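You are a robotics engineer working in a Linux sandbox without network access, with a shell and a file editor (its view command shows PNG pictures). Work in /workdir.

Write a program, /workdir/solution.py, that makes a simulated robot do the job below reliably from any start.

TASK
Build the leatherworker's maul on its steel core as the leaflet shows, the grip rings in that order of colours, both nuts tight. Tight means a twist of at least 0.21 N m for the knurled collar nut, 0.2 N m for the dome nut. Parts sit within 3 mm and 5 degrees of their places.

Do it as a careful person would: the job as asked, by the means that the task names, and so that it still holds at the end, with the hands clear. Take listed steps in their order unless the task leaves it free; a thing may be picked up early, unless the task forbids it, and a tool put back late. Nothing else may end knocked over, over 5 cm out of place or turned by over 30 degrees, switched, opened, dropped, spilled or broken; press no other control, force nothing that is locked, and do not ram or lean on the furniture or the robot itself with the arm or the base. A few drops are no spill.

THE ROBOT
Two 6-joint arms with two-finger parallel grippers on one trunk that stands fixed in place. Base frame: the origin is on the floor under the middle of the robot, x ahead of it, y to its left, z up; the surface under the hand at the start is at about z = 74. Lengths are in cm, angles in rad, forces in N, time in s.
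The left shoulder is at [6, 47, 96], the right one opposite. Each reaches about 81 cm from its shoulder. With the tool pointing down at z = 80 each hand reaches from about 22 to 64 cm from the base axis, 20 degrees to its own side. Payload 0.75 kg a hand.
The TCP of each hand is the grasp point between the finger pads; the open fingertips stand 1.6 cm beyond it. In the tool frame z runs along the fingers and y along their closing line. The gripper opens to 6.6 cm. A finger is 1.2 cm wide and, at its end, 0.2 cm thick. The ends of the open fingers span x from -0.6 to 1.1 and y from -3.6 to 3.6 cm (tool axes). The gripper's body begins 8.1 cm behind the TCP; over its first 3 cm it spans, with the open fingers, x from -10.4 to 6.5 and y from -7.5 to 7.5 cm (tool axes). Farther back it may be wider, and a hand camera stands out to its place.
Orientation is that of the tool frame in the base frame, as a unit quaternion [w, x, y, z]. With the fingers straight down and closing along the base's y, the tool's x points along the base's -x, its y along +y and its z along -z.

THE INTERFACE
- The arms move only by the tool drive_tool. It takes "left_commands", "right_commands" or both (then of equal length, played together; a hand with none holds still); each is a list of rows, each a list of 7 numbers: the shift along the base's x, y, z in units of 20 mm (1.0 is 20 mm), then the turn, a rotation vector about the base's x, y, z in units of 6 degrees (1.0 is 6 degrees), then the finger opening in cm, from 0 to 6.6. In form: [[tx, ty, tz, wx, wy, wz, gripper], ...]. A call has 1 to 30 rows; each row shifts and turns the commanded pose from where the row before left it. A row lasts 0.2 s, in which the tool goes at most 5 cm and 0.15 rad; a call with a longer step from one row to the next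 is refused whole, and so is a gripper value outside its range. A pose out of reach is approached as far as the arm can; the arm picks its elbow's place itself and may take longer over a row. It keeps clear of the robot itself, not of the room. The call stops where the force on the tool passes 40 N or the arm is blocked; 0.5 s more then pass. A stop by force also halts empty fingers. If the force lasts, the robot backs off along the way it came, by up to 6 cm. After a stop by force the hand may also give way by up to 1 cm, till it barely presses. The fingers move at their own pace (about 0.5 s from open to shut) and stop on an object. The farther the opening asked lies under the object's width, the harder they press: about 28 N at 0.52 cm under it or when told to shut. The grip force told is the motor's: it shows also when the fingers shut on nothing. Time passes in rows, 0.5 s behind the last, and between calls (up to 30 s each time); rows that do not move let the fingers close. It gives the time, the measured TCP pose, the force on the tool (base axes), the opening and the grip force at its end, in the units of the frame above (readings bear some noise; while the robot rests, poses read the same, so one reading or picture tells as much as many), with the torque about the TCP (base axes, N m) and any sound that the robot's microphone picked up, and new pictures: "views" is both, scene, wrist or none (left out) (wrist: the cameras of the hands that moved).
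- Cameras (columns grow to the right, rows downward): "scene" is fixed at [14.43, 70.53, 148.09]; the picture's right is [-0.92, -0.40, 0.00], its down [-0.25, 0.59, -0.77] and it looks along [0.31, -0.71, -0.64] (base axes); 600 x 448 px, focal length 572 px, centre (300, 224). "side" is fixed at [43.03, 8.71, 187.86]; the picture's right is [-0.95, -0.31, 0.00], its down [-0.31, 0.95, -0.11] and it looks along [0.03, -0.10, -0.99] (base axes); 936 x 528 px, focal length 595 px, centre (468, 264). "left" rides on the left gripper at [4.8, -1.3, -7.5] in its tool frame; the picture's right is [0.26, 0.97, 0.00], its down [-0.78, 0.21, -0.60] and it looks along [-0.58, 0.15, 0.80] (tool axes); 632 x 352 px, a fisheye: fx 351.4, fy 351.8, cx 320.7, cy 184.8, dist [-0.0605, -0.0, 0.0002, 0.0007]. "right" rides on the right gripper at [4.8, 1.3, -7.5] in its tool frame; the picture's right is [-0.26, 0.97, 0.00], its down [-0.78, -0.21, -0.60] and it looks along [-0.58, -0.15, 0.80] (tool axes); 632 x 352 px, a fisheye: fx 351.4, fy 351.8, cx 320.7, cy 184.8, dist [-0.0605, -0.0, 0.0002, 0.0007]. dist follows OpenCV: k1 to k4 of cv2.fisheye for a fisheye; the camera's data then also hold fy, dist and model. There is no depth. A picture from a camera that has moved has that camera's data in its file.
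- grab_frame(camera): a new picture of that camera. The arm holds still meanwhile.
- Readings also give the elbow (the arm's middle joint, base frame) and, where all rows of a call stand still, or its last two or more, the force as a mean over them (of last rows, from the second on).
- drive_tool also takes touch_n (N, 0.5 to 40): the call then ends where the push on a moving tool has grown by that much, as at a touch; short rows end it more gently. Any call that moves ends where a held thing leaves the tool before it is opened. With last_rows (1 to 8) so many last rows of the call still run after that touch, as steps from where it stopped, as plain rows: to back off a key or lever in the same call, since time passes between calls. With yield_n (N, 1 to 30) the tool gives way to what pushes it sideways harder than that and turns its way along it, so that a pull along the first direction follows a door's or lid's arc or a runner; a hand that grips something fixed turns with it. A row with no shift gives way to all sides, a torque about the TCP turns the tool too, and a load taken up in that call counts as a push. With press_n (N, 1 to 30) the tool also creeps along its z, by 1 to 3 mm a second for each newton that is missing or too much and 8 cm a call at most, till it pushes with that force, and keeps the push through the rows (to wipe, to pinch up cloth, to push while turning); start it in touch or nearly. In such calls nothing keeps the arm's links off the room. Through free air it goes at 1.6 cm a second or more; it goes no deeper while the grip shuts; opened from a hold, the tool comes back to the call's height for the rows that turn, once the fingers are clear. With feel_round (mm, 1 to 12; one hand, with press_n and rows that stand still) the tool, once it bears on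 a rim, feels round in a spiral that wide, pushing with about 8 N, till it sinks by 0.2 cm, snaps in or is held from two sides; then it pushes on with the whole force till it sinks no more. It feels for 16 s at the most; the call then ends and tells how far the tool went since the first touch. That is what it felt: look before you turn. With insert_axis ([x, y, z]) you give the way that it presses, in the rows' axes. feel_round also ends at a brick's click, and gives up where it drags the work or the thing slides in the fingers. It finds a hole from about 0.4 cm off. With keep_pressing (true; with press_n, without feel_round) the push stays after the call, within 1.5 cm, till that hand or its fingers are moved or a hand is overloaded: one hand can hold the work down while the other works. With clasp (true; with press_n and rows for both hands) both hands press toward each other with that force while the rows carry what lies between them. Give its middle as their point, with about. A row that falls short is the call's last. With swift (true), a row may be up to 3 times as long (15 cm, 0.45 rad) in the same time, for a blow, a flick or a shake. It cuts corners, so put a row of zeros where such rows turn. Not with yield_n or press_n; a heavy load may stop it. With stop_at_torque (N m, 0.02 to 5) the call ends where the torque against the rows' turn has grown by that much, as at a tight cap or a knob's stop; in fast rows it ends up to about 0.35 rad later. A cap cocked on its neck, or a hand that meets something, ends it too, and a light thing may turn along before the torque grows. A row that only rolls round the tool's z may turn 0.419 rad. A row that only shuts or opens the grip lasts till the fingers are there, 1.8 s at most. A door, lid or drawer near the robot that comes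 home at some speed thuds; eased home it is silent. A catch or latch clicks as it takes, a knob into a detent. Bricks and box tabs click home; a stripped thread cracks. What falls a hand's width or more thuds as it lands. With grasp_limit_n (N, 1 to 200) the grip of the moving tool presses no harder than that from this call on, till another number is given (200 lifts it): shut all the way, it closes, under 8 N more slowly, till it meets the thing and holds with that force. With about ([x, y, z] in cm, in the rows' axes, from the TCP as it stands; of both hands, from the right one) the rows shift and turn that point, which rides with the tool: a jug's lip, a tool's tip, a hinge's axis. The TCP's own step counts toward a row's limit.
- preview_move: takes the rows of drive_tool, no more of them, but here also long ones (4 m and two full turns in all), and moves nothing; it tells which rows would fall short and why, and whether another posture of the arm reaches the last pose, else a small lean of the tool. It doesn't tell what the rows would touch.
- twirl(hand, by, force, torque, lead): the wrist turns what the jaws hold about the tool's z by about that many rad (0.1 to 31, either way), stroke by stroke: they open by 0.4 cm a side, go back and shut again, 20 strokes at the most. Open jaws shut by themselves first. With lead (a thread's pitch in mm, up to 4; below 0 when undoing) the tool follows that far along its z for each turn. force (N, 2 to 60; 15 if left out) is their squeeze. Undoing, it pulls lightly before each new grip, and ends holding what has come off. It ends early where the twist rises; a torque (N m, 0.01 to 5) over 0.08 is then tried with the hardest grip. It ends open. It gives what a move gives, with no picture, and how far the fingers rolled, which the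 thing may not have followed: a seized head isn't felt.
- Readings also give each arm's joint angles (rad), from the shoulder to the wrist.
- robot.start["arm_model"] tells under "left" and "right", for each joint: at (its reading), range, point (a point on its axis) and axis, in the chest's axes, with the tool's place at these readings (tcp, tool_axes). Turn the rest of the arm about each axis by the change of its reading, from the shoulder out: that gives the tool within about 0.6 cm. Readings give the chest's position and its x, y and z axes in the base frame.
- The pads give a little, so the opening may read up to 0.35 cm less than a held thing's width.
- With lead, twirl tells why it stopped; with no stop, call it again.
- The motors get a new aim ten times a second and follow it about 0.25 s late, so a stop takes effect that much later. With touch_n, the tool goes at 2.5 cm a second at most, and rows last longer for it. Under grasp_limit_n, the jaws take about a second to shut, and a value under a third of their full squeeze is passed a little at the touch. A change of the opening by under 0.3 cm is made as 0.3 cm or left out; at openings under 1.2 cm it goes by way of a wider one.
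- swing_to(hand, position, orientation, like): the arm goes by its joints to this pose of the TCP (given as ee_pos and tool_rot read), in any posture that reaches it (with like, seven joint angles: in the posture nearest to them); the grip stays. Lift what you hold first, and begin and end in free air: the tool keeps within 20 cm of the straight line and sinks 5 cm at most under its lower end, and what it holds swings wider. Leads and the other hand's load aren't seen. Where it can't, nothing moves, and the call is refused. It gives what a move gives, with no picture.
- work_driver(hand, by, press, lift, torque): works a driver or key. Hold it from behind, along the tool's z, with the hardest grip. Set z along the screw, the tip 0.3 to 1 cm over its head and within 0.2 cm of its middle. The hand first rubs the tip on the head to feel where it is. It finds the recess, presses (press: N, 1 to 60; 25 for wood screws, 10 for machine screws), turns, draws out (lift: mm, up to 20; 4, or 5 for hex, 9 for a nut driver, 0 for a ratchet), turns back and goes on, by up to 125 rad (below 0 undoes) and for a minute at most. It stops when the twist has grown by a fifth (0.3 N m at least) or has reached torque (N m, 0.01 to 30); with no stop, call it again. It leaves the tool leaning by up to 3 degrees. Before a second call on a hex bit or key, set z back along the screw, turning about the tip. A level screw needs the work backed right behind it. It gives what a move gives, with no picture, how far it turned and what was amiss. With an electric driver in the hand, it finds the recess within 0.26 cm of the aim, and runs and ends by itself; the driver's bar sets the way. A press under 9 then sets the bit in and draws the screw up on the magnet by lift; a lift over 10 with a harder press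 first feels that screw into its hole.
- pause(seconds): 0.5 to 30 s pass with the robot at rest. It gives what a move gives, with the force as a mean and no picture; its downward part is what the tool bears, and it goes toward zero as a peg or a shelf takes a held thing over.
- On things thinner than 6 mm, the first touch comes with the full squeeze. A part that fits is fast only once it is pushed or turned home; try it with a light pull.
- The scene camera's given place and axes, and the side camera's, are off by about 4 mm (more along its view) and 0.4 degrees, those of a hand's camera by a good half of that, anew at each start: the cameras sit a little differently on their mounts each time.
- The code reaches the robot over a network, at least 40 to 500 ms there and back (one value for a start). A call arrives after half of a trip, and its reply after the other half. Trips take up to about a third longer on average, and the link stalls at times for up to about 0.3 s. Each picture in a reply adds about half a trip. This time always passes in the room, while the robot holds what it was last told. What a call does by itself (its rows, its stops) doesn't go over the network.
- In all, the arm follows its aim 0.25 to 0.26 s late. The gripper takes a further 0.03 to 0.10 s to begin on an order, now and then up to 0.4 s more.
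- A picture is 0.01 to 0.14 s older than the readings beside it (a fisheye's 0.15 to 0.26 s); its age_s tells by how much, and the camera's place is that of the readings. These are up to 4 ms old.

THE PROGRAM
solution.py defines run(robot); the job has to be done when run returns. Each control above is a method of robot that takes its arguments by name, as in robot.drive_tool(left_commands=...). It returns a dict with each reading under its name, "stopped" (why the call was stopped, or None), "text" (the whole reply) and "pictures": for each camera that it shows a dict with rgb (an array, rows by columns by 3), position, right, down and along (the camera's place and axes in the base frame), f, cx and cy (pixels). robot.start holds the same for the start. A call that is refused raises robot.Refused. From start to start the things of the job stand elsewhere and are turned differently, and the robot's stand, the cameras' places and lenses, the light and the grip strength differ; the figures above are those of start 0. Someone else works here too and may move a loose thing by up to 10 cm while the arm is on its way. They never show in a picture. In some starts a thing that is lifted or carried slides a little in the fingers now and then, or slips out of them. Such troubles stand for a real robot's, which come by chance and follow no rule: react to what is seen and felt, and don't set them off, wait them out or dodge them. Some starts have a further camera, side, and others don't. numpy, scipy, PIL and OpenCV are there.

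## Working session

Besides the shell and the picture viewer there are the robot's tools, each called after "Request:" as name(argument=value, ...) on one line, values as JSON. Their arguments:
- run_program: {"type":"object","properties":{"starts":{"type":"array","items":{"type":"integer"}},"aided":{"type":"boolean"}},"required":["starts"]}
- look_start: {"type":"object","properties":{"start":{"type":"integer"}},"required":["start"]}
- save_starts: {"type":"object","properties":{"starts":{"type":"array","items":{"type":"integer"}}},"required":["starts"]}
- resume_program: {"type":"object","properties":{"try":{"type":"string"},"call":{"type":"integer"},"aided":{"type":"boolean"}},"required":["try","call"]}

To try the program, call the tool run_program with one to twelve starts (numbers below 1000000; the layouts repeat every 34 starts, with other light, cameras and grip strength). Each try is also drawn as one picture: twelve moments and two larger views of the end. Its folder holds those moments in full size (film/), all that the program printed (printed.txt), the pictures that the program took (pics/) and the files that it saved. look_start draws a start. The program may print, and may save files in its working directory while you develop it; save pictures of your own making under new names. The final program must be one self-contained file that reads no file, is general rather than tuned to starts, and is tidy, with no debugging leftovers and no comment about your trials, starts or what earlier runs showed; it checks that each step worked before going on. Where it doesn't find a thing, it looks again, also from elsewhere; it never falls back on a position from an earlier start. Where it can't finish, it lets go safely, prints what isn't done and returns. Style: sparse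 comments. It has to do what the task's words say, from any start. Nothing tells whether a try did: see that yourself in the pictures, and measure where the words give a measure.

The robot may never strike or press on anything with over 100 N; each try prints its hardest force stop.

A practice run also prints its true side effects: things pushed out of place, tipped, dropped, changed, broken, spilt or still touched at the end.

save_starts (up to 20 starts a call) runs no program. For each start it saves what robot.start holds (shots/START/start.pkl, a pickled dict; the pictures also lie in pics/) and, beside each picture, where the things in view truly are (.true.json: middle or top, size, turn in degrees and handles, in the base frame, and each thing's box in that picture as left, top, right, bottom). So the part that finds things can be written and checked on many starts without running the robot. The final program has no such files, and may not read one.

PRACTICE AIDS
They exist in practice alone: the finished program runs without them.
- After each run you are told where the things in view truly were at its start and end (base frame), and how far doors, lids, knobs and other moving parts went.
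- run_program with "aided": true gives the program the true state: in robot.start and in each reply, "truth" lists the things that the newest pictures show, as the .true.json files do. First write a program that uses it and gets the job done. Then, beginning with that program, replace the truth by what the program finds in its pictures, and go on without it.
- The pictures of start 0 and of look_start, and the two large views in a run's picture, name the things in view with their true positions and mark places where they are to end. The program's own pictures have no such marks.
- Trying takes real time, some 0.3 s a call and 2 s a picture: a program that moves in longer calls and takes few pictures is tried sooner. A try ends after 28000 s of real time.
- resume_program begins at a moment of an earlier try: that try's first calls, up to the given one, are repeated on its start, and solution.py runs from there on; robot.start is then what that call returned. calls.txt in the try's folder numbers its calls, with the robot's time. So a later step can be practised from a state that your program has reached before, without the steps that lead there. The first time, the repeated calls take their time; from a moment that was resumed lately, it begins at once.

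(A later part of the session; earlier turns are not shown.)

```bash
cd /workdir; cat tmp/o1.txt | tail -40; wc -l src/*; cat src/job.py
```

```text
7 11s hea:60(1.7) pla:45(2.2) col>r20(11.4)<1.2 gap 0.04>:40(2.1)[75:75,-75] bla:30(1.4) bro:40(1.1) bei:40(0.9) red:30(0.7) bei>l15(0.4):30(0.6) red:30(0.7) bei>l15(0.5):30(0.6) bro>l15(0.4):30(0.8) bla:45(1.8) pom:45(1.4) dom:30(2.3)[80:75,-75]
9 22s hea:60(1.7) pla:45(2.1) col:40(1.9)[70:68,-68] bla:30(3.4) bro:30(3.3) bei:30(0.8) red>l30(2.3):30(0.6) bei>l15(0.4):30(0.6) red FAIL [62.4 -9.6 75.7] bei>l15(0.4):30(0.6) bro>l15(0.9):30(0.8) bla>l40(0.6):30(0.8) pom:35(1.2) dom:30(2.0)[80:75,-75]
26 6s hea:60(2.0) pla:45(2.1) col:40(2.0)[70:60,-60] bla:30(1.5) bro:40(1.1) bei:30(0.9) red:35(1.7) bei>l15(0.7):30(0.6) red>l15(0.4):30(0.6) bei>l15(2.4)<0.0 gap 0.65>:30(0.6) bro>l15(0.4):30(0.9) bla>l30(0.5):30(0.9) pom:30(0.6) dom FAIL [64.5 -3.6 76.2][80:68,-68]
  257 src/arm.py
  516 src/job.py
  111 src/kin.py
  334 src/plan.py
  269 src/vis.py
  312 src/world.py
 1799 total


SURVEY = [((24, 40, 100), 0, -5), ((40, 42, 101), -25, -15), ((52, 40, 101), -75, 0), ((38, 22, 102), 5, -12),
          ((33, 7, 101), -10, 0), ((24, 18, 98), -50, 10), ((30, 14, 92), 35, 5), ((31, 33, 90), -35, 20)]
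RINGS = [KINDS[colour + " ring"] for colour in "black brown beige red beige red beige brown black".split()]
ORDER = [HEAD, PLATE, COLLAR, *RINGS, KINDS["pommel"], DOME]
TWIST, PAD_FRICTION, CREEP = 0.29, 0.0052, 0.0067


class Job:
    def __init__(self, robot):
        self.robot, self.world = robot, World()
        self.arms = [Arm(robot, "left"), Arm(robot, "right")]
        self.stands = {name: Stand() for name in ("scene", "side") if name in robot.start["pictures"]}
        self.planner = self.builder = None
        self.todo, self.offered, self.twist = list(ORDER), False, 0.0

    def picture(self, name, mount):
        return View(self.robot.grab_frame(camera=name)["pictures"][name], mount)

    def look(self, arm):
        return self.picture(arm.name, arm)

    def go(self, arm, q, **options):
        """Take the hand to these joint positions by a free way."""
        for _ in range(0 if q is None else 3):
            path = [q]
            if self.planner:
                path = Room(self.world).route(arm, q, max(arm.width, arm.grip), arm.held and arm.held.solid())
            stopped = arm.travel(path, **options)
            if stopped:
                raise Mishap(f"the {arm.name} arm was stopped: {stopped}")
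            if np.linalg.norm(arm.forward(q)[0] - arm.pose()[0]) < 1.5 and abs(arm.q - q).max() < 0.6:
                return
            log("  again", arm.q, q)
        raise Mishap(f"the {arm.name} arm doesn't get where it is sent")

    def line(self, arm, p, R, pace=0.5, **options):
        """Move the tool straight to a pose. Gives why it stopped, or None."""
        p0, R0 = arm.pose()
        turn, path, q = rotvec(R @ R0.T), [], arm.q
        for t in np.linspace(0, 1, int(max(np.linalg.norm(p - p0) / 1.2, np.linalg.norm(turn) / 0.06)) + 2)[1:]:
            q = arm.solve(p0 + t * (p - p0), rot(t * turn) @ R0, q)
            if q is None:
                raise Mishap(f"a place is out of the {arm.name} arm's reach")
            path.append(q)
        return arm.follow(path, pace, **options)

    def shift(self, arm, d, **options):
        p, R = arm.pose()
        return self.line(arm, p + d, R, **options)

    def park(self, arm):
        home = arm.solve(np.array([22, 52 * arm.side, 104.0]), tool(0, 0))
        if abs(arm.q - home).max() > 0.1:
            self.go(arm, home)

    def clear_for(self, arm):
        self.park(self.arms[arm is self.arms[0]])

    def survey(self):
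        for arm in self.arms:
            self.park(arm)
        views = [self.picture(name, stand) for name, stand in self.stands.items()]
        for arm in self.arms:
            self.clear_for(arm)
            for (x, y, z), yaw, tilt in SURVEY:
                R = tool(np.radians(yaw * arm.side), np.radians(tilt))
                self.go(arm, arm.solve(np.array([x, y * arm.side, z], float), R), still=2)
                views.append(self.look(arm))
            if not self.planner and not arm.find_pads(views[-len(SURVEY):]):
                raise Trouble(f"the {arm.name} hand's fingertips aren't found in its pictures")
        return views

    def get_bearings(self):
        """Find board, core, leaflet and parts, and with them the errors of the arms and cameras."""
        world = self.world
        for arm in self.arms:
            p, R = arm.pose()
            self.go(arm, arm.solve(np.r_[p[:2], max(p[2], 104)], R))
            self.park(arm)
        world.views = self.survey()
        world.calibrate(self.arms)
        world.find_core()
        world.find_leaflet()
        self.planner = Planner(world, self.arms)
        arm = self.builder = self.planner.builder
        self.clear_for(arm)
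        for yaw, tilt in ((0.7, 45), (0.2, 30), (-0.2, 50), (-0.7, 35)):
            p, R = self.planner.on_core(Grip(PLATE, np.radians(tilt)), CORE_TOP + 1, yaw)
            q = arm.solve(p - 5 * unit(R[:, 2] * [1, 1, 0]), R)
            if strain(q) < 2:
                self.go(arm, q, still=2)
                view = self.look(arm)
                world.views.append(view)
                for span in (0.4, 0.15):
                    good = world.sight_core(view, span)
                    world.sight_board(view, 25 * span)
                    world.adjust(rounds=2)
                log("tipview", good, world.core.points(CORE_TOP * UP), view.wobble.x * 100)
                show(view, "tip")
        keep("survey", self)
        world.take_stock(world.views, self.todo)
        log("core", world.core.x[:3], np.degrees(world.core.x[3:]), world.leaflet, [a.pad_shift for a in self.arms])
        world.views = []

    def search(self):
        """Look over the whole table anew, and from closer by if the next part isn't seen."""
        world, kind = self.world, self.todo[0]
        views = self.survey()
        world.take_stock(views, self.todo)
        for x in (34, 50, 66):
            if not any(part.kind is kind for part in world.parts):
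                for y in (-50, -30, -10, 10, 30):
                    arm, P = self.arms[y < 0], np.array([x, y, BOARD])
                    stances = self.planner.stances(arm, P, (24, 32))
                    if stances:
                        self.clear_for(arm)
                        self.go(arm, min(stances, key=first)[1], still=2)
                        views.append(self.look(arm))
                world.take_stock(views, self.todo)

    def locate(self, arm, part, near):
        """A close look at a part; more of them, from other sides, unless it plainly stands as thought."""
        kind, views = part.kind, []
        stances = self.planner.stances(arm, part.centre, np.array([15, 19, 24, 30, 36]) + kind.half)
        if not stances:
            raise Mishap(f"the {kind.name} can't be looked at")
        arm.grip = OPEN
        for count in (1, 2, 3):
            def cost(stance):
                sight = unit(stance[2] - part.centre)
                apart = min([np.linalg.norm(sight - unit(v.cam.c - part.centre)) for v in views], default=1)
                return stance[0] + 0.4 * abs(stance[1] - near).max() - 4 * min(apart, 0.55)
            self.go(arm, min(stances, key=cost)[1], still=2)
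            views.append(self.look(arm))
            fit = part
            if count > 1:
                fit, rests = fit_part(views, kind, part.centre, part.axis), self.world.identify(part.centre, views, [kind])
                log("  free", fit.axis, fit.score)
                fit = max(rests + [fit], key=lambda f: f.score / (1 if f in rests else 1.1))
                log("identify", kind.name, arm.name, fit.centre, fit.axis, fit.scores, [(f.axis.round(1).tolist(), float(round(f.score, 2))) for f in rests])
                for v in views:
                    show(v, "ident", fit)
            if abs(fit.axis[2]) > 0.985 and (count > 1 or kind is not DOME or part.sure):
                fits = [self.world.refind(fit, view) for view in views]
                fit = max(fits, key=lambda f: f.score + 0.1 * (f is fits[0]))
                log("locate", kind.name, arm.name, fit.centre - part.centre, fit.score, fit.seen)
                show(views[fits.index(fit)], "pick", fit)
            if fit is not part and (fit.score > 0.42 or count > 1 and fit.score < 0.15):
                break
        if fit.score < 0.27:
            self.world.parts.remove(part)
            raise Mishap(f"the {kind.name} isn't where it was")
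        part.centre, part.axis, part.sure = fit.centre, fit.axis, True

    def hover(self, arm, p, R):
        self.go(arm, arm.solve(p + 3.5 * UP, R, arm.solve(p, R)), still=2)

    def pick(self, arm, part, grip, frame):
        p, R = grip.on(part.centre, frame)
        arm.grip = grip.width
        self.hover(arm, p, R)
        stopped = self.line(arm, p + 0.4 * UP, R, touch_n=TOUCH)
        arm.settle(p, R, (0.12, 0.12, 0.1), 0.03, 6, touch_n=TOUCH)
        miss = arm.pose()[0] - p
        log(" at", stopped, miss, arm.force, np.degrees(grip.tilt), grip.centre @ grip.R.T, arm.q)
        if np.linalg.norm(miss / [0.6, 0.6, 0.45]) > 1:
            raise Mishap(f"the fingers don't get round the {part.kind.name}")
        arm.set_grip(0)
        log(" width", arm.width, arm.pose()[0] - p, arm.squeeze)
        if abs(arm.misfit(part.kind)) > 0.35:
            raise Mishap(f"the {part.kind.name} isn't between the fingers")
        self.world.parts.remove(part)
        arm.held, grip.centre[1] = grip, 0
        self.line(arm, p + 3.5 * UP, R, still=2)
        self.inspect(arm, self.look(arm))

    def inspect(self, arm, view):
        """Measure how the part sits in the fingers, where it may have slid."""
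        held, kind, (p, R) = arm.held, arm.held.kind, arm.pose()
        if abs(arm.misfit(kind)) > 0.8:
            raise Mishap(f"the {kind.name} has slipped out")
        centre, best = p + R @ held.centre, None
        for reach, turn in ((9, 0), (36, 0), (36, 0.25), (36, -0.25), (45, 0.5), (45, -0.5))[:2 if kind is DOME else None]:
            axis = R @ ry(turn) @ held.axis
            start = slide(view, kind, centre, axis, reach)
            fit = fit_part([view], kind, start, axis, 3 * np.eye(3), 0.03 if kind is DOME else 0.1, anchor=centre)
            if not best or fit.score > max(best.score + (0.12 if turn else 0.04), 0.42 if turn else 0.3):
                best = fit
            if best.score > 0.85 * held.score:
                break
        show(view, "held", best)
        log(" held", ((best.centre - p) @ R - held.centre) @ held.R.T, np.degrees(np.cross(held.axis, best.axis @ R)), best.score, best.seen, arm.width, reach, turn)
        if best.score < 0.12:
            raise Mishap(f"the {kind.name} isn't seen in the fingers")
        if best.score > 0.3:
            held.centre, held.axis, held.score = (best.centre - p) @ R, best.axis @ R, best.score

    def seat_of(self, kind):
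        return self.world.seat + sum(2 * other.half for other in self.todo[:self.todo.index(kind)])

    def set_down(self, arm):
        kind = arm.held.kind
        put = self.planner.puts(arm, arm.held, self.seat_of(kind)) or self.planner.puts(arm, arm.held, None)
        if not put:
            raise Trouble(f"there is no place to set the {kind.name} down")
        part, frame = put
        self.hover(arm, *arm.held.on(part.centre, frame))
        self.inspect(arm, self.look(arm))
        p, R = arm.held.on(part.centre + 0.08 * UP, frame)
        stopped = self.line(arm, p + 0.3 * UP, R, touch_n=TOUCH)
        arm.settle(p, R, (0.5, 0.5, 0.08), 0.05, 4, touch_n=TOUCH)
        log(" put", part.centre, stopped, arm.pose()[0] - p, arm.force)
        if arm.pose()[0][2] > p[2] + 0.5:
            raise Mishap(f"something lies under the {kind.name}")
        self.release(arm)
        self.shift(arm, 3.5 * UP)
        self.world.parts.append(part)
        part.sure = True
        return part

    def release(self, arm):
        held, arm.held = arm.held, None
        arm.set_grip(max(min(arm.width + 1.3, OPEN), 2 * held.kind.radius + 0.9))

    def take(self, parts, direct=True):
        """Pick up the handiest of these parts. Gives the arm, and whether the part can go on the core as it is held."""
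        choices = [(*self.planner.step(part, self.seat_of(part.kind), direct), part) for part in parts]
        cost, arm, grip, frame, ready, part = min(choices, key=first)
        for _ in range(3):
            log("fetch", part.kind.name, part.centre, part.axis, arm and arm.name, ready, cost, self.builder.reply["clock"])
            eye = arm or min(self.arms, key=lambda a: np.linalg.norm(a.shoulder - part.centre))
            self.clear_for(eye)
            self.locate(eye, part, eye.solve(*grip.on(part.centre, frame)) if arm else eye.q)
            cost, arm, grip, frame, ready = self.planner.step(part, self.seat_of(part.kind), direct, eye)
            if arm is eye:
                self.pick(arm, part, grip, frame)
                return arm, ready
            if not arm:
                break
        return None, False

    def fetch(self, kind):
        """Get a part into the builder's hand; one that it can't take as it lies is first set down for it."""
        for _ in range(6):
            parts = [part for part in self.world.parts if part.kind is kind]
            if not parts:
                raise Mishap(f"no {kind.name} is found")
            arm, ready = self.take(parts)
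            if ready:
                return
            if not arm:
                near = [other for other in self.world.parts
                        if other.kind is not kind and np.linalg.norm(other.centre - parts[0].centre) < 9]
                arm = near and self.take(near, False)[0]
            if not arm:
                raise Mishap(f"no hand can get at the {kind.name}")
            self.set_down(arm)
        raise Mishap(f"the {kind.name} doesn't come to lie well")

    def make_room(self, again):
        """Move away first what the growing maul would put out of reach."""
        world = self.world
        if again:
            self.search()
        for part in [part for part in world.parts if np.linalg.norm(part.centre - world.core.x[:3]) < 16]:
            loose, count = world.parts, len(ORDER) - 1 - ORDER[::-1].index(part.kind)
            world.parts = [other for other in loose if other.kind in ORDER[count:]]
            world.build_up(ORDER[:count])
            later = self.planner.step(part, world.seat)[0]
            world.parts = loose
            world.build_up([])
            if count and later > 2 * EASY and self.planner.step(part, self.seat_of(part.kind), False)[0] < later - 1:
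                arm = self.take([part], False)[0]
                if arm:
                    self.set_down(arm)

    def sight_tip(self, views):
        """The core has some play in its socket: find anew how it leans."""
        core = self.world.core
        core.guess, core.spread = core.x.copy(), np.array([0.02, 0.02, 1e-3, 0.004, 0.004, 1e-4])
        before = core.points(CORE_TOP * UP)
        for span in (0.35, 0.12):
            good = [self.world.sight_core(view, span, max(self.world.seat + 0.2, CORE_TOP - 7)) for view in views]
            self.world.adjust(views, 2)
        log(" tip", np.array(good), core.points(CORE_TOP * UP), (core.points(CORE_TOP * UP) - before) @ rz(self.planner.bearing))

    def held_foot(self, arm):
        """The middle of the held part's lower face, from the core's foot."""
        p, R = arm.pose()
        foot = p + R @ (arm.held.centre - arm.held.kind.half * arm.held.axis)
        return (foot - self.world.core.x[:3]) @ rot(self.world.core.x[3:])

    def sink(self, end):
        """Lower the held part by the shoulder alone, which keeps it over the tip."""
        arm = self.builder
        for _ in range(9):
            log("  sink", (self.held_foot(arm) - CORE_TOP * UP) @ rz(self.planner.bearing), arm.force @ rz(self.planner.bearing))
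            if self.held_foot(arm)[2] < end or arm.force[2] > BEARING:
                break
            arm.nudge(np.array([0, 0.25 / -jacobian(arm.q)[2, 1], 0, 0, 0, 0]), touch_n=TOUCH)

    def engage(self, yaw):
        """Bring the held part's bore over the core's tip."""
        arm, held, planner = self.builder, self.builder.held, self.planner
        over = arm.solve(*planner.on_core(held, CORE_TOP + 1.5, yaw))
        sides = [arm.solve(*planner.on_core(held, CORE_TOP + 2.2, yaw + turn), over) for turn in (-0.7, 0.7)] + [over]
        self.go(arm, min(sides, key=lambda q: strain(q) + (0 if q is None else 2 * (q is over) + 0.2 * abs(q - arm.q).max())), still=2)
        views = [self.look(arm)]
        self.inspect(arm, views[0])
        for offset in ((0, 0), (0.14, 0), (-0.14, 0), (0, 0.12), (0, -0.12), (0.28, 0), (-0.28, 0), (0, 0)):
            self.line(arm, *planner.on_core(held, CORE_TOP + 1.1, yaw), pace=0.8, still=2)
            views[1:] = [self.look(arm)]
            self.inspect(arm, views[1])
            self.sight_tip(views)
            p, R = planner.on_core(held, CORE_TOP + 0.5, yaw)
            ok = arm.settle(p + rz(planner.bearing + yaw) @ [*offset, 0], R, (0.04, 0.04, 0.22), 0.015)
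            log(" over", ok, offset, np.degrees(yaw), arm.q)
            self.offered = True
            self.sink(CORE_TOP - 0.7)
            self.inspect(arm, self.look(arm))
            at = self.held_foot(arm) - CORE_TOP * UP
            log(" in", at, arm.force)
            if at[2] < (-0.13 if held.kind is DOME else -0.4) and np.linalg.norm(at[:2]) < 0.65:
                return
            self.shift(arm, 1.2 * UP)
        raise Mishap(f"the {held.kind.name} doesn't go onto the core")

    def lower(self, yaw, end):
        """Slide the held part down the core, with a little shift if it catches."""
        arm, held = self.builder, self.builder.held
        for offset in ((0, 0, 0), (0.15, 0, 0), (-0.15, 0, 0), (0, 0.15, 0), (0, -0.15, 0)):
            start = self.held_foot(arm)[2]
            for foot in np.linspace(start, end + 0.5, int((start - end) / 5) + 2)[1:]:
                p, R = self.planner.on_core(held, foot, yaw)
                stopped = self.line(arm, p + offset, R, touch_n=25)
                log(" down", foot, stopped, arm.pose()[0] - p, arm.force)
                if stopped or arm.pose()[0][2] > p[2] + 1:
                    break
            self.inspect(arm, self.look(arm))
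            if self.held_foot(arm)[2] < end + 1.2:
                arm.settle(*self.planner.on_core(held, end + 0.15, yaw), (0.15, 0.15, 0.12), 0.04, 4, touch_n=TOUCH)
            log(" end", self.held_foot(arm) - end * UP, arm.force)
            if self.held_foot(arm)[2] < end + 0.6:
                return
            self.shift(arm, 0.6 * UP)
        raise Mishap(f"the {held.kind.name} doesn't slide down the core")

    def start_nut(self, yaw):
        """Turn the held nut until its thread has caught."""
        arm, held = self.builder, self.builder.held
        yaws = yaw - np.radians(np.arange(0, 76, 7.5))
        path = self.planner.arc(held, self.held_foot(arm)[2], yaws, arm.q, held.kind.pitch)
        stopped = arm.follow(list(takewhile(lambda q: strain(q) < 1, path[1:])), free=False)
        log(" start", len(path), stopped, self.held_foot(arm), arm.force, arm.torque)
        if self.held_foot(arm)[2] > CORE_TOP - 0.05:
            raise Mishap(f"the {held.kind.name}'s thread doesn't catch")

    def back_off(self, arm):
        self.shift(arm, UP - 4.5 * unit(arm.pose()[1][:, 2] * [1, 1, 0]), still=2)

    def foot_of(self, kind, foot, view):
        """How high up the core a part is seen that is thought to stand about so high, and how well."""
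        core, fits = self.world.core, []
        axis = rot(core.x[3:])[:, 2]
        for height in foot + np.array([0, -0.2, 0.2]):
            centre = core.points((height + kind.half) * UP)
            fits.append(fit_part([view], kind, centre, axis, np.diag([8, 8, 0.3]), 0.002, (7, 5, 3, 2, 1.5)))
        fit = max(fits, key=lambda f: f.score + 0.03 * (f is fits[0]))
        show(view, "seat", fit)
        log(" foot", kind.name, foot, fit.centre - core.points((foot + kind.half) * UP), fit.score, fit.seen)
        return (fit.centre - core.x[:3]) @ axis - kind.half, fit.score

    def find_on_core(self, kind, low, high, here=False):
        """The height between these two at which a part is seen on the core, from up to three sides; else None."""
        arm, planner = self.builder, self.planner
        for yaw in [None] * here + [0.6, -0.6, 0]:
            if yaw is not None:
                p, R = planner.on_core(Grip(kind, np.radians(55)), high, yaw)
                q = arm.solve(p + 1.5 * UP - 6 * unit(R[:, 2] * [1, 1, 0]), R)
                if q is None:
                    continue
                arm.grip = OPEN
                self.go(arm, q, still=2)
            view = self.look(arm)
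            heights = np.linspace(low, high, int((high - low) / 0.45) + 1)
            foot, score = max((self.foot_of(kind, height, view) for height in heights), key=lambda f: f[1])
            if score > 0.25 and low - 0.25 < foot < high + 0.25:
                return foot
        return None

    def tighten(self, kind, foot):
        """Turn a nut down stroke by stroke, then on until its twist is reckoned to be enough.

        On its seat the nut follows the fingers until they slide, and then creeps on with each stroke.
        """
        arm, planner, seat = self.builder, self.planner, self.world.seat
        grip, yaws, q = planner.sweep(kind, foot, seat)
        log("sweep", np.degrees(grip.tilt), np.degrees(yaws[[0, -1]]))
        p, R = planner.on_core(grip, foot, yaws[0])
        arm.grip = grip.width
        self.go(arm, arm.solve(p - 4 * R[:, 2], R, q))
        self.line(arm, p, R, still=2)
        idle, lift = [], 0.0
        for k in range(int((9 / kind.pitch + 30) / (yaws[0] - yaws[-1]))):
            if not self.twist:
                seen, score = self.foot_of(kind, foot, self.look(arm))
                foot += 0.3 * np.clip(seen - foot, -0.2, 0.2) * (score > 0.25)
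            height = max(foot, seat) + lift
            ok = arm.settle(*planner.on_core(grip, height, yaws[0]), (0.1, 0.1, 0.1), 0.04, 4)
            start = planner.yaw_of(arm)
            arm.set_grip(0)
            log(k, "foot", foot, ok, "w", arm.width, arm.squeeze, arm.pose()[0] - planner.on_core(grip, height, yaws[0])[0], arm.reply["clock"])
            if abs(arm.misfit(kind)) > 0.25:
                lift = np.clip(lift + 0.1 * np.sign(arm.misfit(kind)), -0.4, 0.4)
                arm.set_grip(grip.width)
                continue
            stopped = arm.follow(planner.arc(grip, height, yaws, arm.q, kind.pitch * (foot > seat))[1:], 1.5, free=False)
            turn = start - planner.yaw_of(arm)
            foot -= kind.pitch * turn / (2 * np.pi)
            felt = arm.torque[2] - np.median(idle) if idle else 0
            if foot > seat + 0.15:
                idle.append(arm.torque[2])
            elif self.twist or felt > 0.09 or foot < seat - 0.1:
                self.twist = max(self.twist + CREEP * turn, PAD_FRICTION * kind.radius * arm.squeeze)
                foot = seat
            log("    ", stopped, np.degrees(turn), arm.force, arm.torque, "felt", felt, "twist", self.twist, arm.width, sounds(arm))
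            arm.set_grip(grip.width)
            if self.twist >= TWIST:
                return self.back_off(arm)
            back = yaws[yaws > planner.yaw_of(arm) + 0.05][::-1]
            if arm.follow(planner.arc(grip, max(foot, seat) + lift, back, arm.q), 2, still=2):
                raise Mishap(f"the hand catches on the {kind.name}")
        raise Mishap(f"the {kind.name} doesn't come tight")

    def mount(self, again):
        """Put the next part on the core. After a mishap it may be there already."""
        arm, kind, seat = self.builder, self.todo[0], self.world.seat
        end = {COLLAR: SHANK_TOP - 0.1, DOME: CORE_TOP - 0.25}.get(kind, seat)
        foot = self.find_on_core(kind, seat, end) if self.offered else None
        if foot is None:
            if again:
                self.search()
            self.fetch(kind)
            yaw = self.planner.heading(arm.held, Room(self.world), end)[1]
            if yaw is None:
                raise Mishap(f"the {kind.name} can't be put on as it is held")
            self.engage(yaw)
            self.start_nut(yaw) if kind is DOME else self.lower(yaw, end)
            self.release(arm)
            self.back_off(arm)
            foot = self.find_on_core(kind, end, end, True)
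        if foot is not None and kind.pitch:
            self.tighten(kind, foot)
            foot = self.find_on_core(kind, seat, seat, True)
            self.twist *= foot is not None
        if foot is None:
            raise Mishap(f"the {kind.name} isn't seen in its place")

    def recover(self):
        """Free the hands after a mishap."""
        for arm in self.arms:
            p = arm.pose()[0]
            at_core = np.linalg.norm((p - self.world.core.x[:3])[:2]) < 4 and p[2] < BOARD + CORE_TOP + 7
            holds = arm.held and abs(arm.misfit(arm.held.kind)) < 0.8
            if holds and not (at_core and self.held_foot(arm)[2] < CORE_TOP - 0.13):
                self.shift(arm, 2 * UP)
                self.set_down(arm)
            elif at_core or p[2] < BOARD + 7:
                arm.held = None
                arm.set_grip(max(arm.grip, arm.width + 1.2))
                self.back_off(arm) if at_core else self.shift(arm, 4 * UP)
            arm.held, arm.grip = None, OPEN

    def persist(self, action):
        for attempt in range(6):
            try:
                if attempt:
                    self.recover()
                return action(attempt > 0)
            except Mishap as mishap:
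                log("MISHAP", traceback.format_exc(limit=-2))
                reason = mishap
        raise reason

    def build(self):
        self.persist(self.make_room)
        for count in range(1, len(ORDER) + 1):
            self.offered, self.twist = False, 0.0
            self.persist(self.mount)
            self.world.build_up(ORDER[:count])
            self.todo = ORDER[count:]
        for arm in self.arms:
            self.park(arm)

    def let_go(self):
        """Leave the hands empty and clear of the work, as far as they can be."""
        for action in (self.recover, lambda: [self.park(arm) for arm in self.arms]) if self.planner else ():
            try:
                action()
            except (Trouble, self.robot.Refused) as trouble:
                print(f"While letting go: {trouble}.")


def run(robot):
    job = Job(robot)
    try:
        job.get_bearings()
        job.build()
    except (Trouble, robot.Refused) as trouble:
        log(traceback.format_exc())
        job.let_go()
        print(f"Stopped: {trouble}. Not done: {', '.join(kind.name for kind in job.todo) or 'parking the hands'}.")
    else:
        print("The maul is built and both nuts are tight.")
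```

```bash
cd /workdir; cat src/arm.py; cat src/kin.py
```

```text
class Trouble(Exception):
    """Something that ends the job."""


class Mishap(Trouble):
    """Something that another attempt may mend."""


def jacobian(q):
    """Joint axes and, for each, the TCP's motion per radian."""
    A = rz(q[0]) @ ry(q[1])
    B = A @ ry(q[2])
    C = B @ rz(q[3]) @ ry(q[4])
    elbow = A @ [ELBOW_OFFSET, 0, UPPER]
    wrist = elbow + B[:, 2] * FOREARM
    axes = np.array([UP, A[:, 1], A[:, 1], B[:, 2], C[:, 1], C[:, 2]])
    points = np.array([0 * UP, 0 * UP, elbow, wrist, wrist, wrist])
    return np.vstack([np.cross(axes, wrist + C[:, 2] * HAND - points).T, axes.T])


def gravity(q):
    """Rough weight torque on the shoulder and the elbow, N m."""
    upper = ELBOW_OFFSET * np.cos(q[1]) + UPPER * np.sin(q[1])
    fore = FOREARM * np.sin(q[1] + q[2])
    hand = (ry(q[1] + q[2]) @ rz(q[3]) @ ry(q[4]))[0, 2]
    elbow = 0.75 * fore / 2 + 0.85 * (fore + 9 * hand)
    return 0.0981 * np.array([0, elbow + 2.1 * upper, elbow, 0, 0, 0])


TOUCH, BEARING = 18, 7
PACE = np.array([0.1, 0.1, 0.12, 0.25, 0.2, 0.25])


class Arm:
    """One arm, driven in joint space against its dead bands.

    calib holds what the pictures tell of its errors: joint offsets, base shift, hand shift, camera turn.
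    The servo model (dead band of each joint, band and sag per N m, place of the commanded pose) is a Kalman filter.
    """

    def __init__(self, robot, name):
        self.robot, self.name = robot, name
        self.side = 1 if name == "left" else -1
        self.signs = np.array([-self.side, 1, 1, -self.side, 1, -self.side])
        self.shoulder = np.round(robot.start["chest position"], 1) + robot.start["arm_model"][name]["point"][1]
        self.calib = Block(np.zeros(15), [0.02] * 3 + [0.05] * 3 + [0.6] * 6 + [0.005] * 3)
        self.pad_shift, self.grip, self.held, self.white = np.zeros(3), OPEN, None, WHITE
        self.read(robot.start)
        self.aim = self.read_pose
        self.q_aim, self.heading = self.q.copy(), np.zeros(6)
        self.servo = np.array([3, 10, 8, 4, 4.5, 3.5, 1.4, 3.4, 2.4]) * 1e-3
        self.cov = np.diag(np.r_[[0.8] * 3, [0.02] * 3, np.array([1.5, 3, 3, 1.5, 1.5, 2, 0.5, 0.7, 0.7]) * 1e-3] ** 2)

    def read(self, reply):
        w, x, y, z = reply[self.name + "_tool_rot"]
        self.read_pose = np.array(reply[self.name + "_ee_pos"]), Rotation.from_quat([x, y, z, w]).as_matrix()
        self.q = np.delete(reply[self.name + "_joint angles"], 2) * self.signs
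        self.width, self.force = reply[self.name + "_width"], np.array(reply[self.name + "_force"])
        self.torque, self.squeeze = np.array(reply[self.name + "_wrist_torque"]), reply[self.name + "_finger_force"]
        self.reply = reply

    def misfit(self, kind):
        """How much wider the fingers stand than they do round such a part."""
        return self.width + 0.12 - 2 * kind.radius

    def correction(self, q, calib):
        """The turn and shift that take what is read to ride on the hand to where it truly is."""
        p0, R0 = fk(self.shoulder, q)
        p1, R1 = fk(self.shoulder + calib[6:9], q + calib[:6])
        turn = R1 @ R0.T
        return turn, p1 + R1 @ calib[9:12] - turn @ p0

    def pose(self):
        turn, shift = self.correction(self.q, self.calib.x)
        R = turn @ self.read_pose[1]
        return turn @ self.read_pose[0] + shift + R @ self.pad_shift, R

    def forward(self, q):
        p, R = fk(self.shoulder + self.calib.x[6:9], q + self.calib.x[:6])
        return p + R @ (self.calib.x[9:12] + self.pad_shift), R

    def solve(self, p, R, near=None):
        q = ik(self.shoulder + self.calib.x[6:9], p - R @ (self.calib.x[9:12] + self.pad_shift), R, near)
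        if q is None:
            return None
        q = q - self.calib.x[:6]
        return q if (q > LOW).all() and (q < HIGH).all() else None

    def lag_terms(self, q, heading):
        g = gravity(q)
        terms = np.zeros((6, 9))
        terms[:, :6] = -np.diag(heading)
        terms[1, 6], terms[1, 7], terms[2, 8] = -heading[1] * abs(g[1]), g[1], g[2]
        return terms

    def lead(self, q, heading):
        """The joint command that brings the joints to q when they last moved that way."""
        return q - self.lag_terms(q, heading) @ self.servo

    def learn(self, moved):
        J = jacobian(self.q_aim)
        J[3:] = self.aim[1].T @ J[3:]
        terms = self.lag_terms(self.q, self.heading)
        error = self.q - self.q_aim - terms @ self.servo
        self.cov += np.diag(np.r_[[0.01] * 3, [2e-4] * 3, [5e-5] * 9] ** 2)
        if not moved.any():
            return
        H = np.c_[np.linalg.pinv(J, 1e-4), terms][moved]
        S = H @ self.cov @ H.T + np.eye(moved.sum()) * 0.003 ** 2
        error = error[moved]
        S *= max(1, error @ np.linalg.solve(S, error) / (4 * moved.sum()))
        gain = self.cov @ H.T @ np.linalg.inv(S)
        self.cov -= gain @ H @ self.cov
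        x = gain @ error
        self.servo += x[6:]
        self.set_aim(self.aim[0] + x[:3], self.aim[1] @ rot(x[3:6]))

    def set_aim(self, p, R):
        q = ik(self.shoulder, p, R, self.q_aim)
        self.aim, self.q_aim = (p, R), self.q_aim if q is None else q

    def send(self, commands, free=True, still=1, **options):
        """Play joint commands as rows. Gives why the call stopped, or None."""
        rows, (p, R), q = [], self.aim, self.q_aim
        for q in commands:
            (p0, R0), (p, R) = (p, R), fk(self.shoulder, q)
            shift, turn = p - p0, rotvec(R @ R0.T)
            count = int(max(np.linalg.norm(shift) / 4.5, np.linalg.norm(turn) / 0.145)) + 1
            rows += [[*(shift / 2 / count), *(np.degrees(turn) / 6 / count), self.grip]] * count
        rows += [[0] * 6 + [self.grip]] * still
        before = self.q
        for k in range(0, len(rows), 30):
            part = [[float(v) for v in row] for row in rows[k:k + 30]]
            self.read(self.robot.drive_tool(**{self.name + "_commands": part}, **options))
            if self.reply["stopped"] or "out of reach" in self.reply["text"]:
                log("  cut", self.reply["stopped"] or self.reply["text"][self.reply["text"].find("out of reach"):][:140], self.q, q)
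                self.restart(self.q if self.reply["stopped"] else self.lead(self.q, self.heading), 1)
                return self.reply["stopped"]
        self.aim, self.q_aim = (p, R), q
        if abs(self.q - q).max() > 0.15:
            log("  astray", self.q, q)
            self.q_aim = self.q
            self.set_aim(p, R)
        elif free:
            self.learn(self.driven & (abs(self.q - before) > 0.004))
        return None

    def restart(self, q, doubt):
        """The commanded pose has been set anew, to these joint positions."""
        self.aim, self.q_aim = fk(self.shoulder, q), q
        self.cov[:6], self.cov[:, :6] = 0, 0
        self.cov[:6, :6] = np.diag([0.5 * doubt] * 3 + [0.015 * doubt] * 3) ** 2

    def swing(self, q):
        self.heading = np.where(abs(q - self.q) > 0.005, np.sign(q - self.q), self.heading)
        command = self.lead(q, self.heading)
        p, R = fk(self.shoulder, command)
        try:
            self.read(self.robot.swing_to(hand=self.name, position=p.tolist(),
                                          orientation=np.roll(Rotation.from_matrix(R).as_quat(), 1).tolist(),
                                          like=np.insert(command * self.signs, 2, 0).tolist()))
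        except self.robot.Refused:
            log("  refused", self.q, q)
            return self.follow([q])
        log("  swing", self.q, q, self.reply["stopped"])
        self.restart(*((self.q, 1) if self.reply["stopped"] else (command, 0.1)))
        return self.reply["stopped"]

    def travel(self, path, **options):
        """Follow a way through free air. Rows may flip the wrist at its dead point, so the arm swings across that."""
        ahead = []
        for a, b in zip([self.q] + path, path):
            way = np.linspace(a, b, 60)
            dead = way[abs(way[:, 4]) < 0.15]
            if len(dead):
                stopped = self.follow(ahead + [dead[0]], still=0) or self.swing(dead[-1])
                if stopped:
                    return stopped
                ahead = []
            ahead.append(b)
        return self.follow(ahead, **options)

    def follow(self, path, pace=1.0, **options):
        """Go through these joint positions, leading each joint by its dead band."""
        commands, q, run = [], self.q, np.zeros(6)
        for goal in path:
            distance = np.linalg.norm(fk(0, goal)[0] - fk(0, q)[0])
            count = int(max(abs((goal - q) / PACE).max(), distance / 3.5) / pace) + 1
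            step = (goal - q) / count
            for k in range(count):
                heading = np.where(abs(step) > 3e-4, np.sign(step), self.heading)
                run = np.where(heading == self.heading, run, 0) + abs(step)
                self.heading = heading
                commands.append(self.lead(q + step * (k + 1), heading))
            q = goal
        self.driven = run > 0.012
        return self.send(commands, **options)

    def nudge(self, dq, **options):
        """Turn the joints by a little; those asked for next to nothing stay stuck where they are."""
        active = abs(dq) > 5e-4
        self.heading = np.where(active, np.sign(dq), self.heading)
        onward, anew = self.q_aim + dq, self.lead(self.q + dq, 0.75 * self.heading)
        goal = np.where((onward - anew) * self.heading > 0, onward, anew)
        self.driven = active
        return self.send([np.where(active, goal, self.q_aim)], **options)

    def settle(self, p, R, tolerance=(0.1, 0.1, 0.1), angle=0.02, tries=8, **options):
        """Creep up on a pose until it is met within the tolerances."""
        scale = np.r_[tolerance, [angle] * 3]
        for k in range(tries + 1):
            at, axes = self.pose()
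            error = np.r_[p - at, rotvec(R @ axes.T)] / scale
            if max(np.linalg.norm(error[:2]), abs(error[2]), np.linalg.norm(error[3:])) < 1:
                return True
            if k == tries or options and self.force[2] > BEARING:
                break
            J = jacobian(self.q) / scale[:, None]
            cost = np.diag([150, 250, 200, 40, 40, 40]) * 0.5
            dq = np.linalg.lstsq(np.vstack([J, cost]), np.r_[error, np.zeros(6)], rcond=None)[0]
            if self.nudge(dq, **options):
                break
        return False

    def set_grip(self, width, **options):
        self.grip = float(np.clip(width, 0, OPEN))
        return self.send([], free=False, **options)

    def camera(self, told, q, calib):
        turn, shift = self.correction(q, calib)
        return turn @ told.R @ rot(calib[12:]), turn @ told.c + shift

    def find_pads(self, views):
        """The fingertips' true place before the camera, from their corners in pictures of the open hand."""
        light, cam = np.exp(np.max([v.light for v in views], 0)), views[-1].cam
        p, R = self.pose()
        corners = p + ([0.9, 0, 1.42] + np.outer([-0.5, 0.5], [0, self.width, 0])) @ R.T
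        steps, seen = np.arange(-48, 48, 0.25), []
        for corner, uv in zip(corners, cam.project(corners)):
            down, inward = cam.project(corner + 0.1 * np.array([R[:, 0], unit(corners.mean(0) - corner)])) - uv
            patch = uv + np.stack(np.meshgrid(steps, steps), -1)
            shade = sample(light, patch)
            dark = shade < np.percentile(shade, 4) + 0.2
            label = cv2.connectedComponents(dark.astype(np.uint8))[1]
            finger = patch[label == np.bincount(label[dark]).argmax()]
            ahead = finger @ unit(unit(down) + 0.5 * unit(inward))
            seen.append(finger[ahead > ahead.max() - 0.5].mean(0))
        shift = np.zeros(3)
        for _ in range(3):
            A = slopes(cam, np.repeat(corners + shift, 2, 0), np.tile(np.eye(2), (2, 1)))
            miss = (seen - cam.project(corners + shift)).ravel()
            shift += np.linalg.lstsq(A, miss, rcond=None)[0]
        found = abs(miss).max() < 6 and np.linalg.norm(shift) < 1.8
        self.pad_shift = self.pad_shift + found * shift @ R
        return found
from itertools import product, takewhile

import cv2
import numpy as np
from scipy.spatial import ConvexHull
from scipy.spatial.transform import Rotation

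UP = np.array([0.0, 0.0, 1.0])
OPEN = 6.6


def unit(v):
    v = np.asarray(v, float)
    return v / max(np.linalg.norm(v), 1e-12)


def rot(v):
    return cv2.Rodrigues(np.asarray(v, float))[0]


def rotvec(R):
    return Rotation.from_matrix(R).as_rotvec()


def rz(a):
    c, s = np.cos(a), np.sin(a)
    return np.array([[c, -s, 0], [s, c, 0], [0, 0, 1.0]])


def ry(a):
    c, s = np.cos(a), np.sin(a)
    return np.array([[c, 0, s], [0, 1.0, 0], [-s, 0, c]])


def tool(yaw, tilt):
    """Tool axes with a level closing line, the fingers leaning by tilt toward the heading yaw."""
    return rz(yaw) @ ry(np.pi - tilt)


def wrap(a):
    return (a + np.pi) % (2 * np.pi) - np.pi


UPPER, ELBOW_OFFSET, FOREARM, HAND = 30.0, 6.0, 30.0, 20.0
LOW = np.array([-3.05, -1.81, 0.035, -3.05, -1.83, -3.05])
HIGH = np.array([3.05, 1.22, 3.10, 3.05, 2.19, 3.05])


def fk(shoulder, q):
    """TCP and tool axes; q is in the right arm's sense of turning."""
    A = rz(q[0]) @ ry(q[1])
    B = A @ ry(q[2])
    R = B @ rz(q[3]) @ ry(q[4]) @ rz(q[5])
    return shoulder + A @ [ELBOW_OFFSET, 0, UPPER] + B[:, 2] * FOREARM + R[:, 2] * HAND, R


def ik(shoulder, p, R, near=None):
    w = p - R[:, 2] * HAND - shoulder
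    r, d, a = np.hypot(w[0], w[1]), np.linalg.norm(w), np.hypot(UPPER, ELBOW_OFFSET)
    c = (d * d - a * a - FOREARM ** 2) / (2 * a * FOREARM)
    if abs(c) >= 1:
        return None
    bend, crook = np.arccos(c), np.arctan2(ELBOW_OFFSET, UPPER)
    q0 = np.arctan2(w[1], w[0])
    q1 = np.arctan2(r, w[2]) - np.arctan2(FOREARM * np.sin(bend), a + FOREARM * c) - crook
    q2 = bend + crook
    M = (rz(q0) @ ry(q1 + q2)).T @ R
    q4 = np.arccos(np.clip(M[2, 2], -1, 1))
    q3, q5 = np.arctan2(M[1, 2], M[0, 2]), np.arctan2(M[2, 1], -M[2, 0])
    both = [np.array([q0, q1, q2, q3, q4, q5]),
            np.array([q0, q1, q2, wrap(q3 + np.pi), -q4, wrap(q5 + np.pi)])]
    return min(both, key=lambda q: abs(q[3] - (0 if near is None else near[3])))


class Cam:
    def __init__(self, pic, R=None, c=None):
        self.pic = pic
        self.R = np.c_[pic["right"], pic["down"], pic["along"]] if R is None else R
        if R is None:
            u, _, vt = np.linalg.svd(self.R)
            self.R = u @ vt
        self.c = np.array(pic["position"], float) if c is None else c
        self.k = pic["dist"] if pic.get("model") == "fisheye" else None
        self.f = np.array([pic["f"], pic.get("fy", pic["f"])])
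        self.o = np.array([pic["cx"], pic["cy"]])

    def bent(self, t):
        t2 = t * t
        return t * (1 + t2 * (self.k[0] + t2 * (self.k[1] + t2 * (self.k[2] + t2 * self.k[3]))))

    def project(self, P):
        q = (np.asarray(P, float) - self.c) @ self.R
        if self.k is None:
            return self.o + self.f * q[..., :2] / np.maximum(q[..., 2:], 1e-3)
        r = np.maximum(np.hypot(q[..., 0], q[..., 1]), 1e-9)
        return self.o + self.f * q[..., :2] * (self.bent(np.arctan2(r, q[..., 2])) / r)[..., None]

    def ray(self, uv):
        m = (np.asarray(uv, float) - self.o) / self.f
        r = np.maximum(np.linalg.norm(m, axis=-1, keepdims=True), 1e-9)
        if self.k is None:
            t = np.arctan(r)
        else:
            t = r.copy()
            for _ in range(6):
                t += r - self.bent(t)
        return np.concatenate([m / r * np.sin(t), np.cos(t)], axis=-1) @ self.R.T

    def on_level(self, uv, z):
        d = self.ray(uv)
        return self.c + d * ((z - self.c[2]) / d[..., 2:])
```

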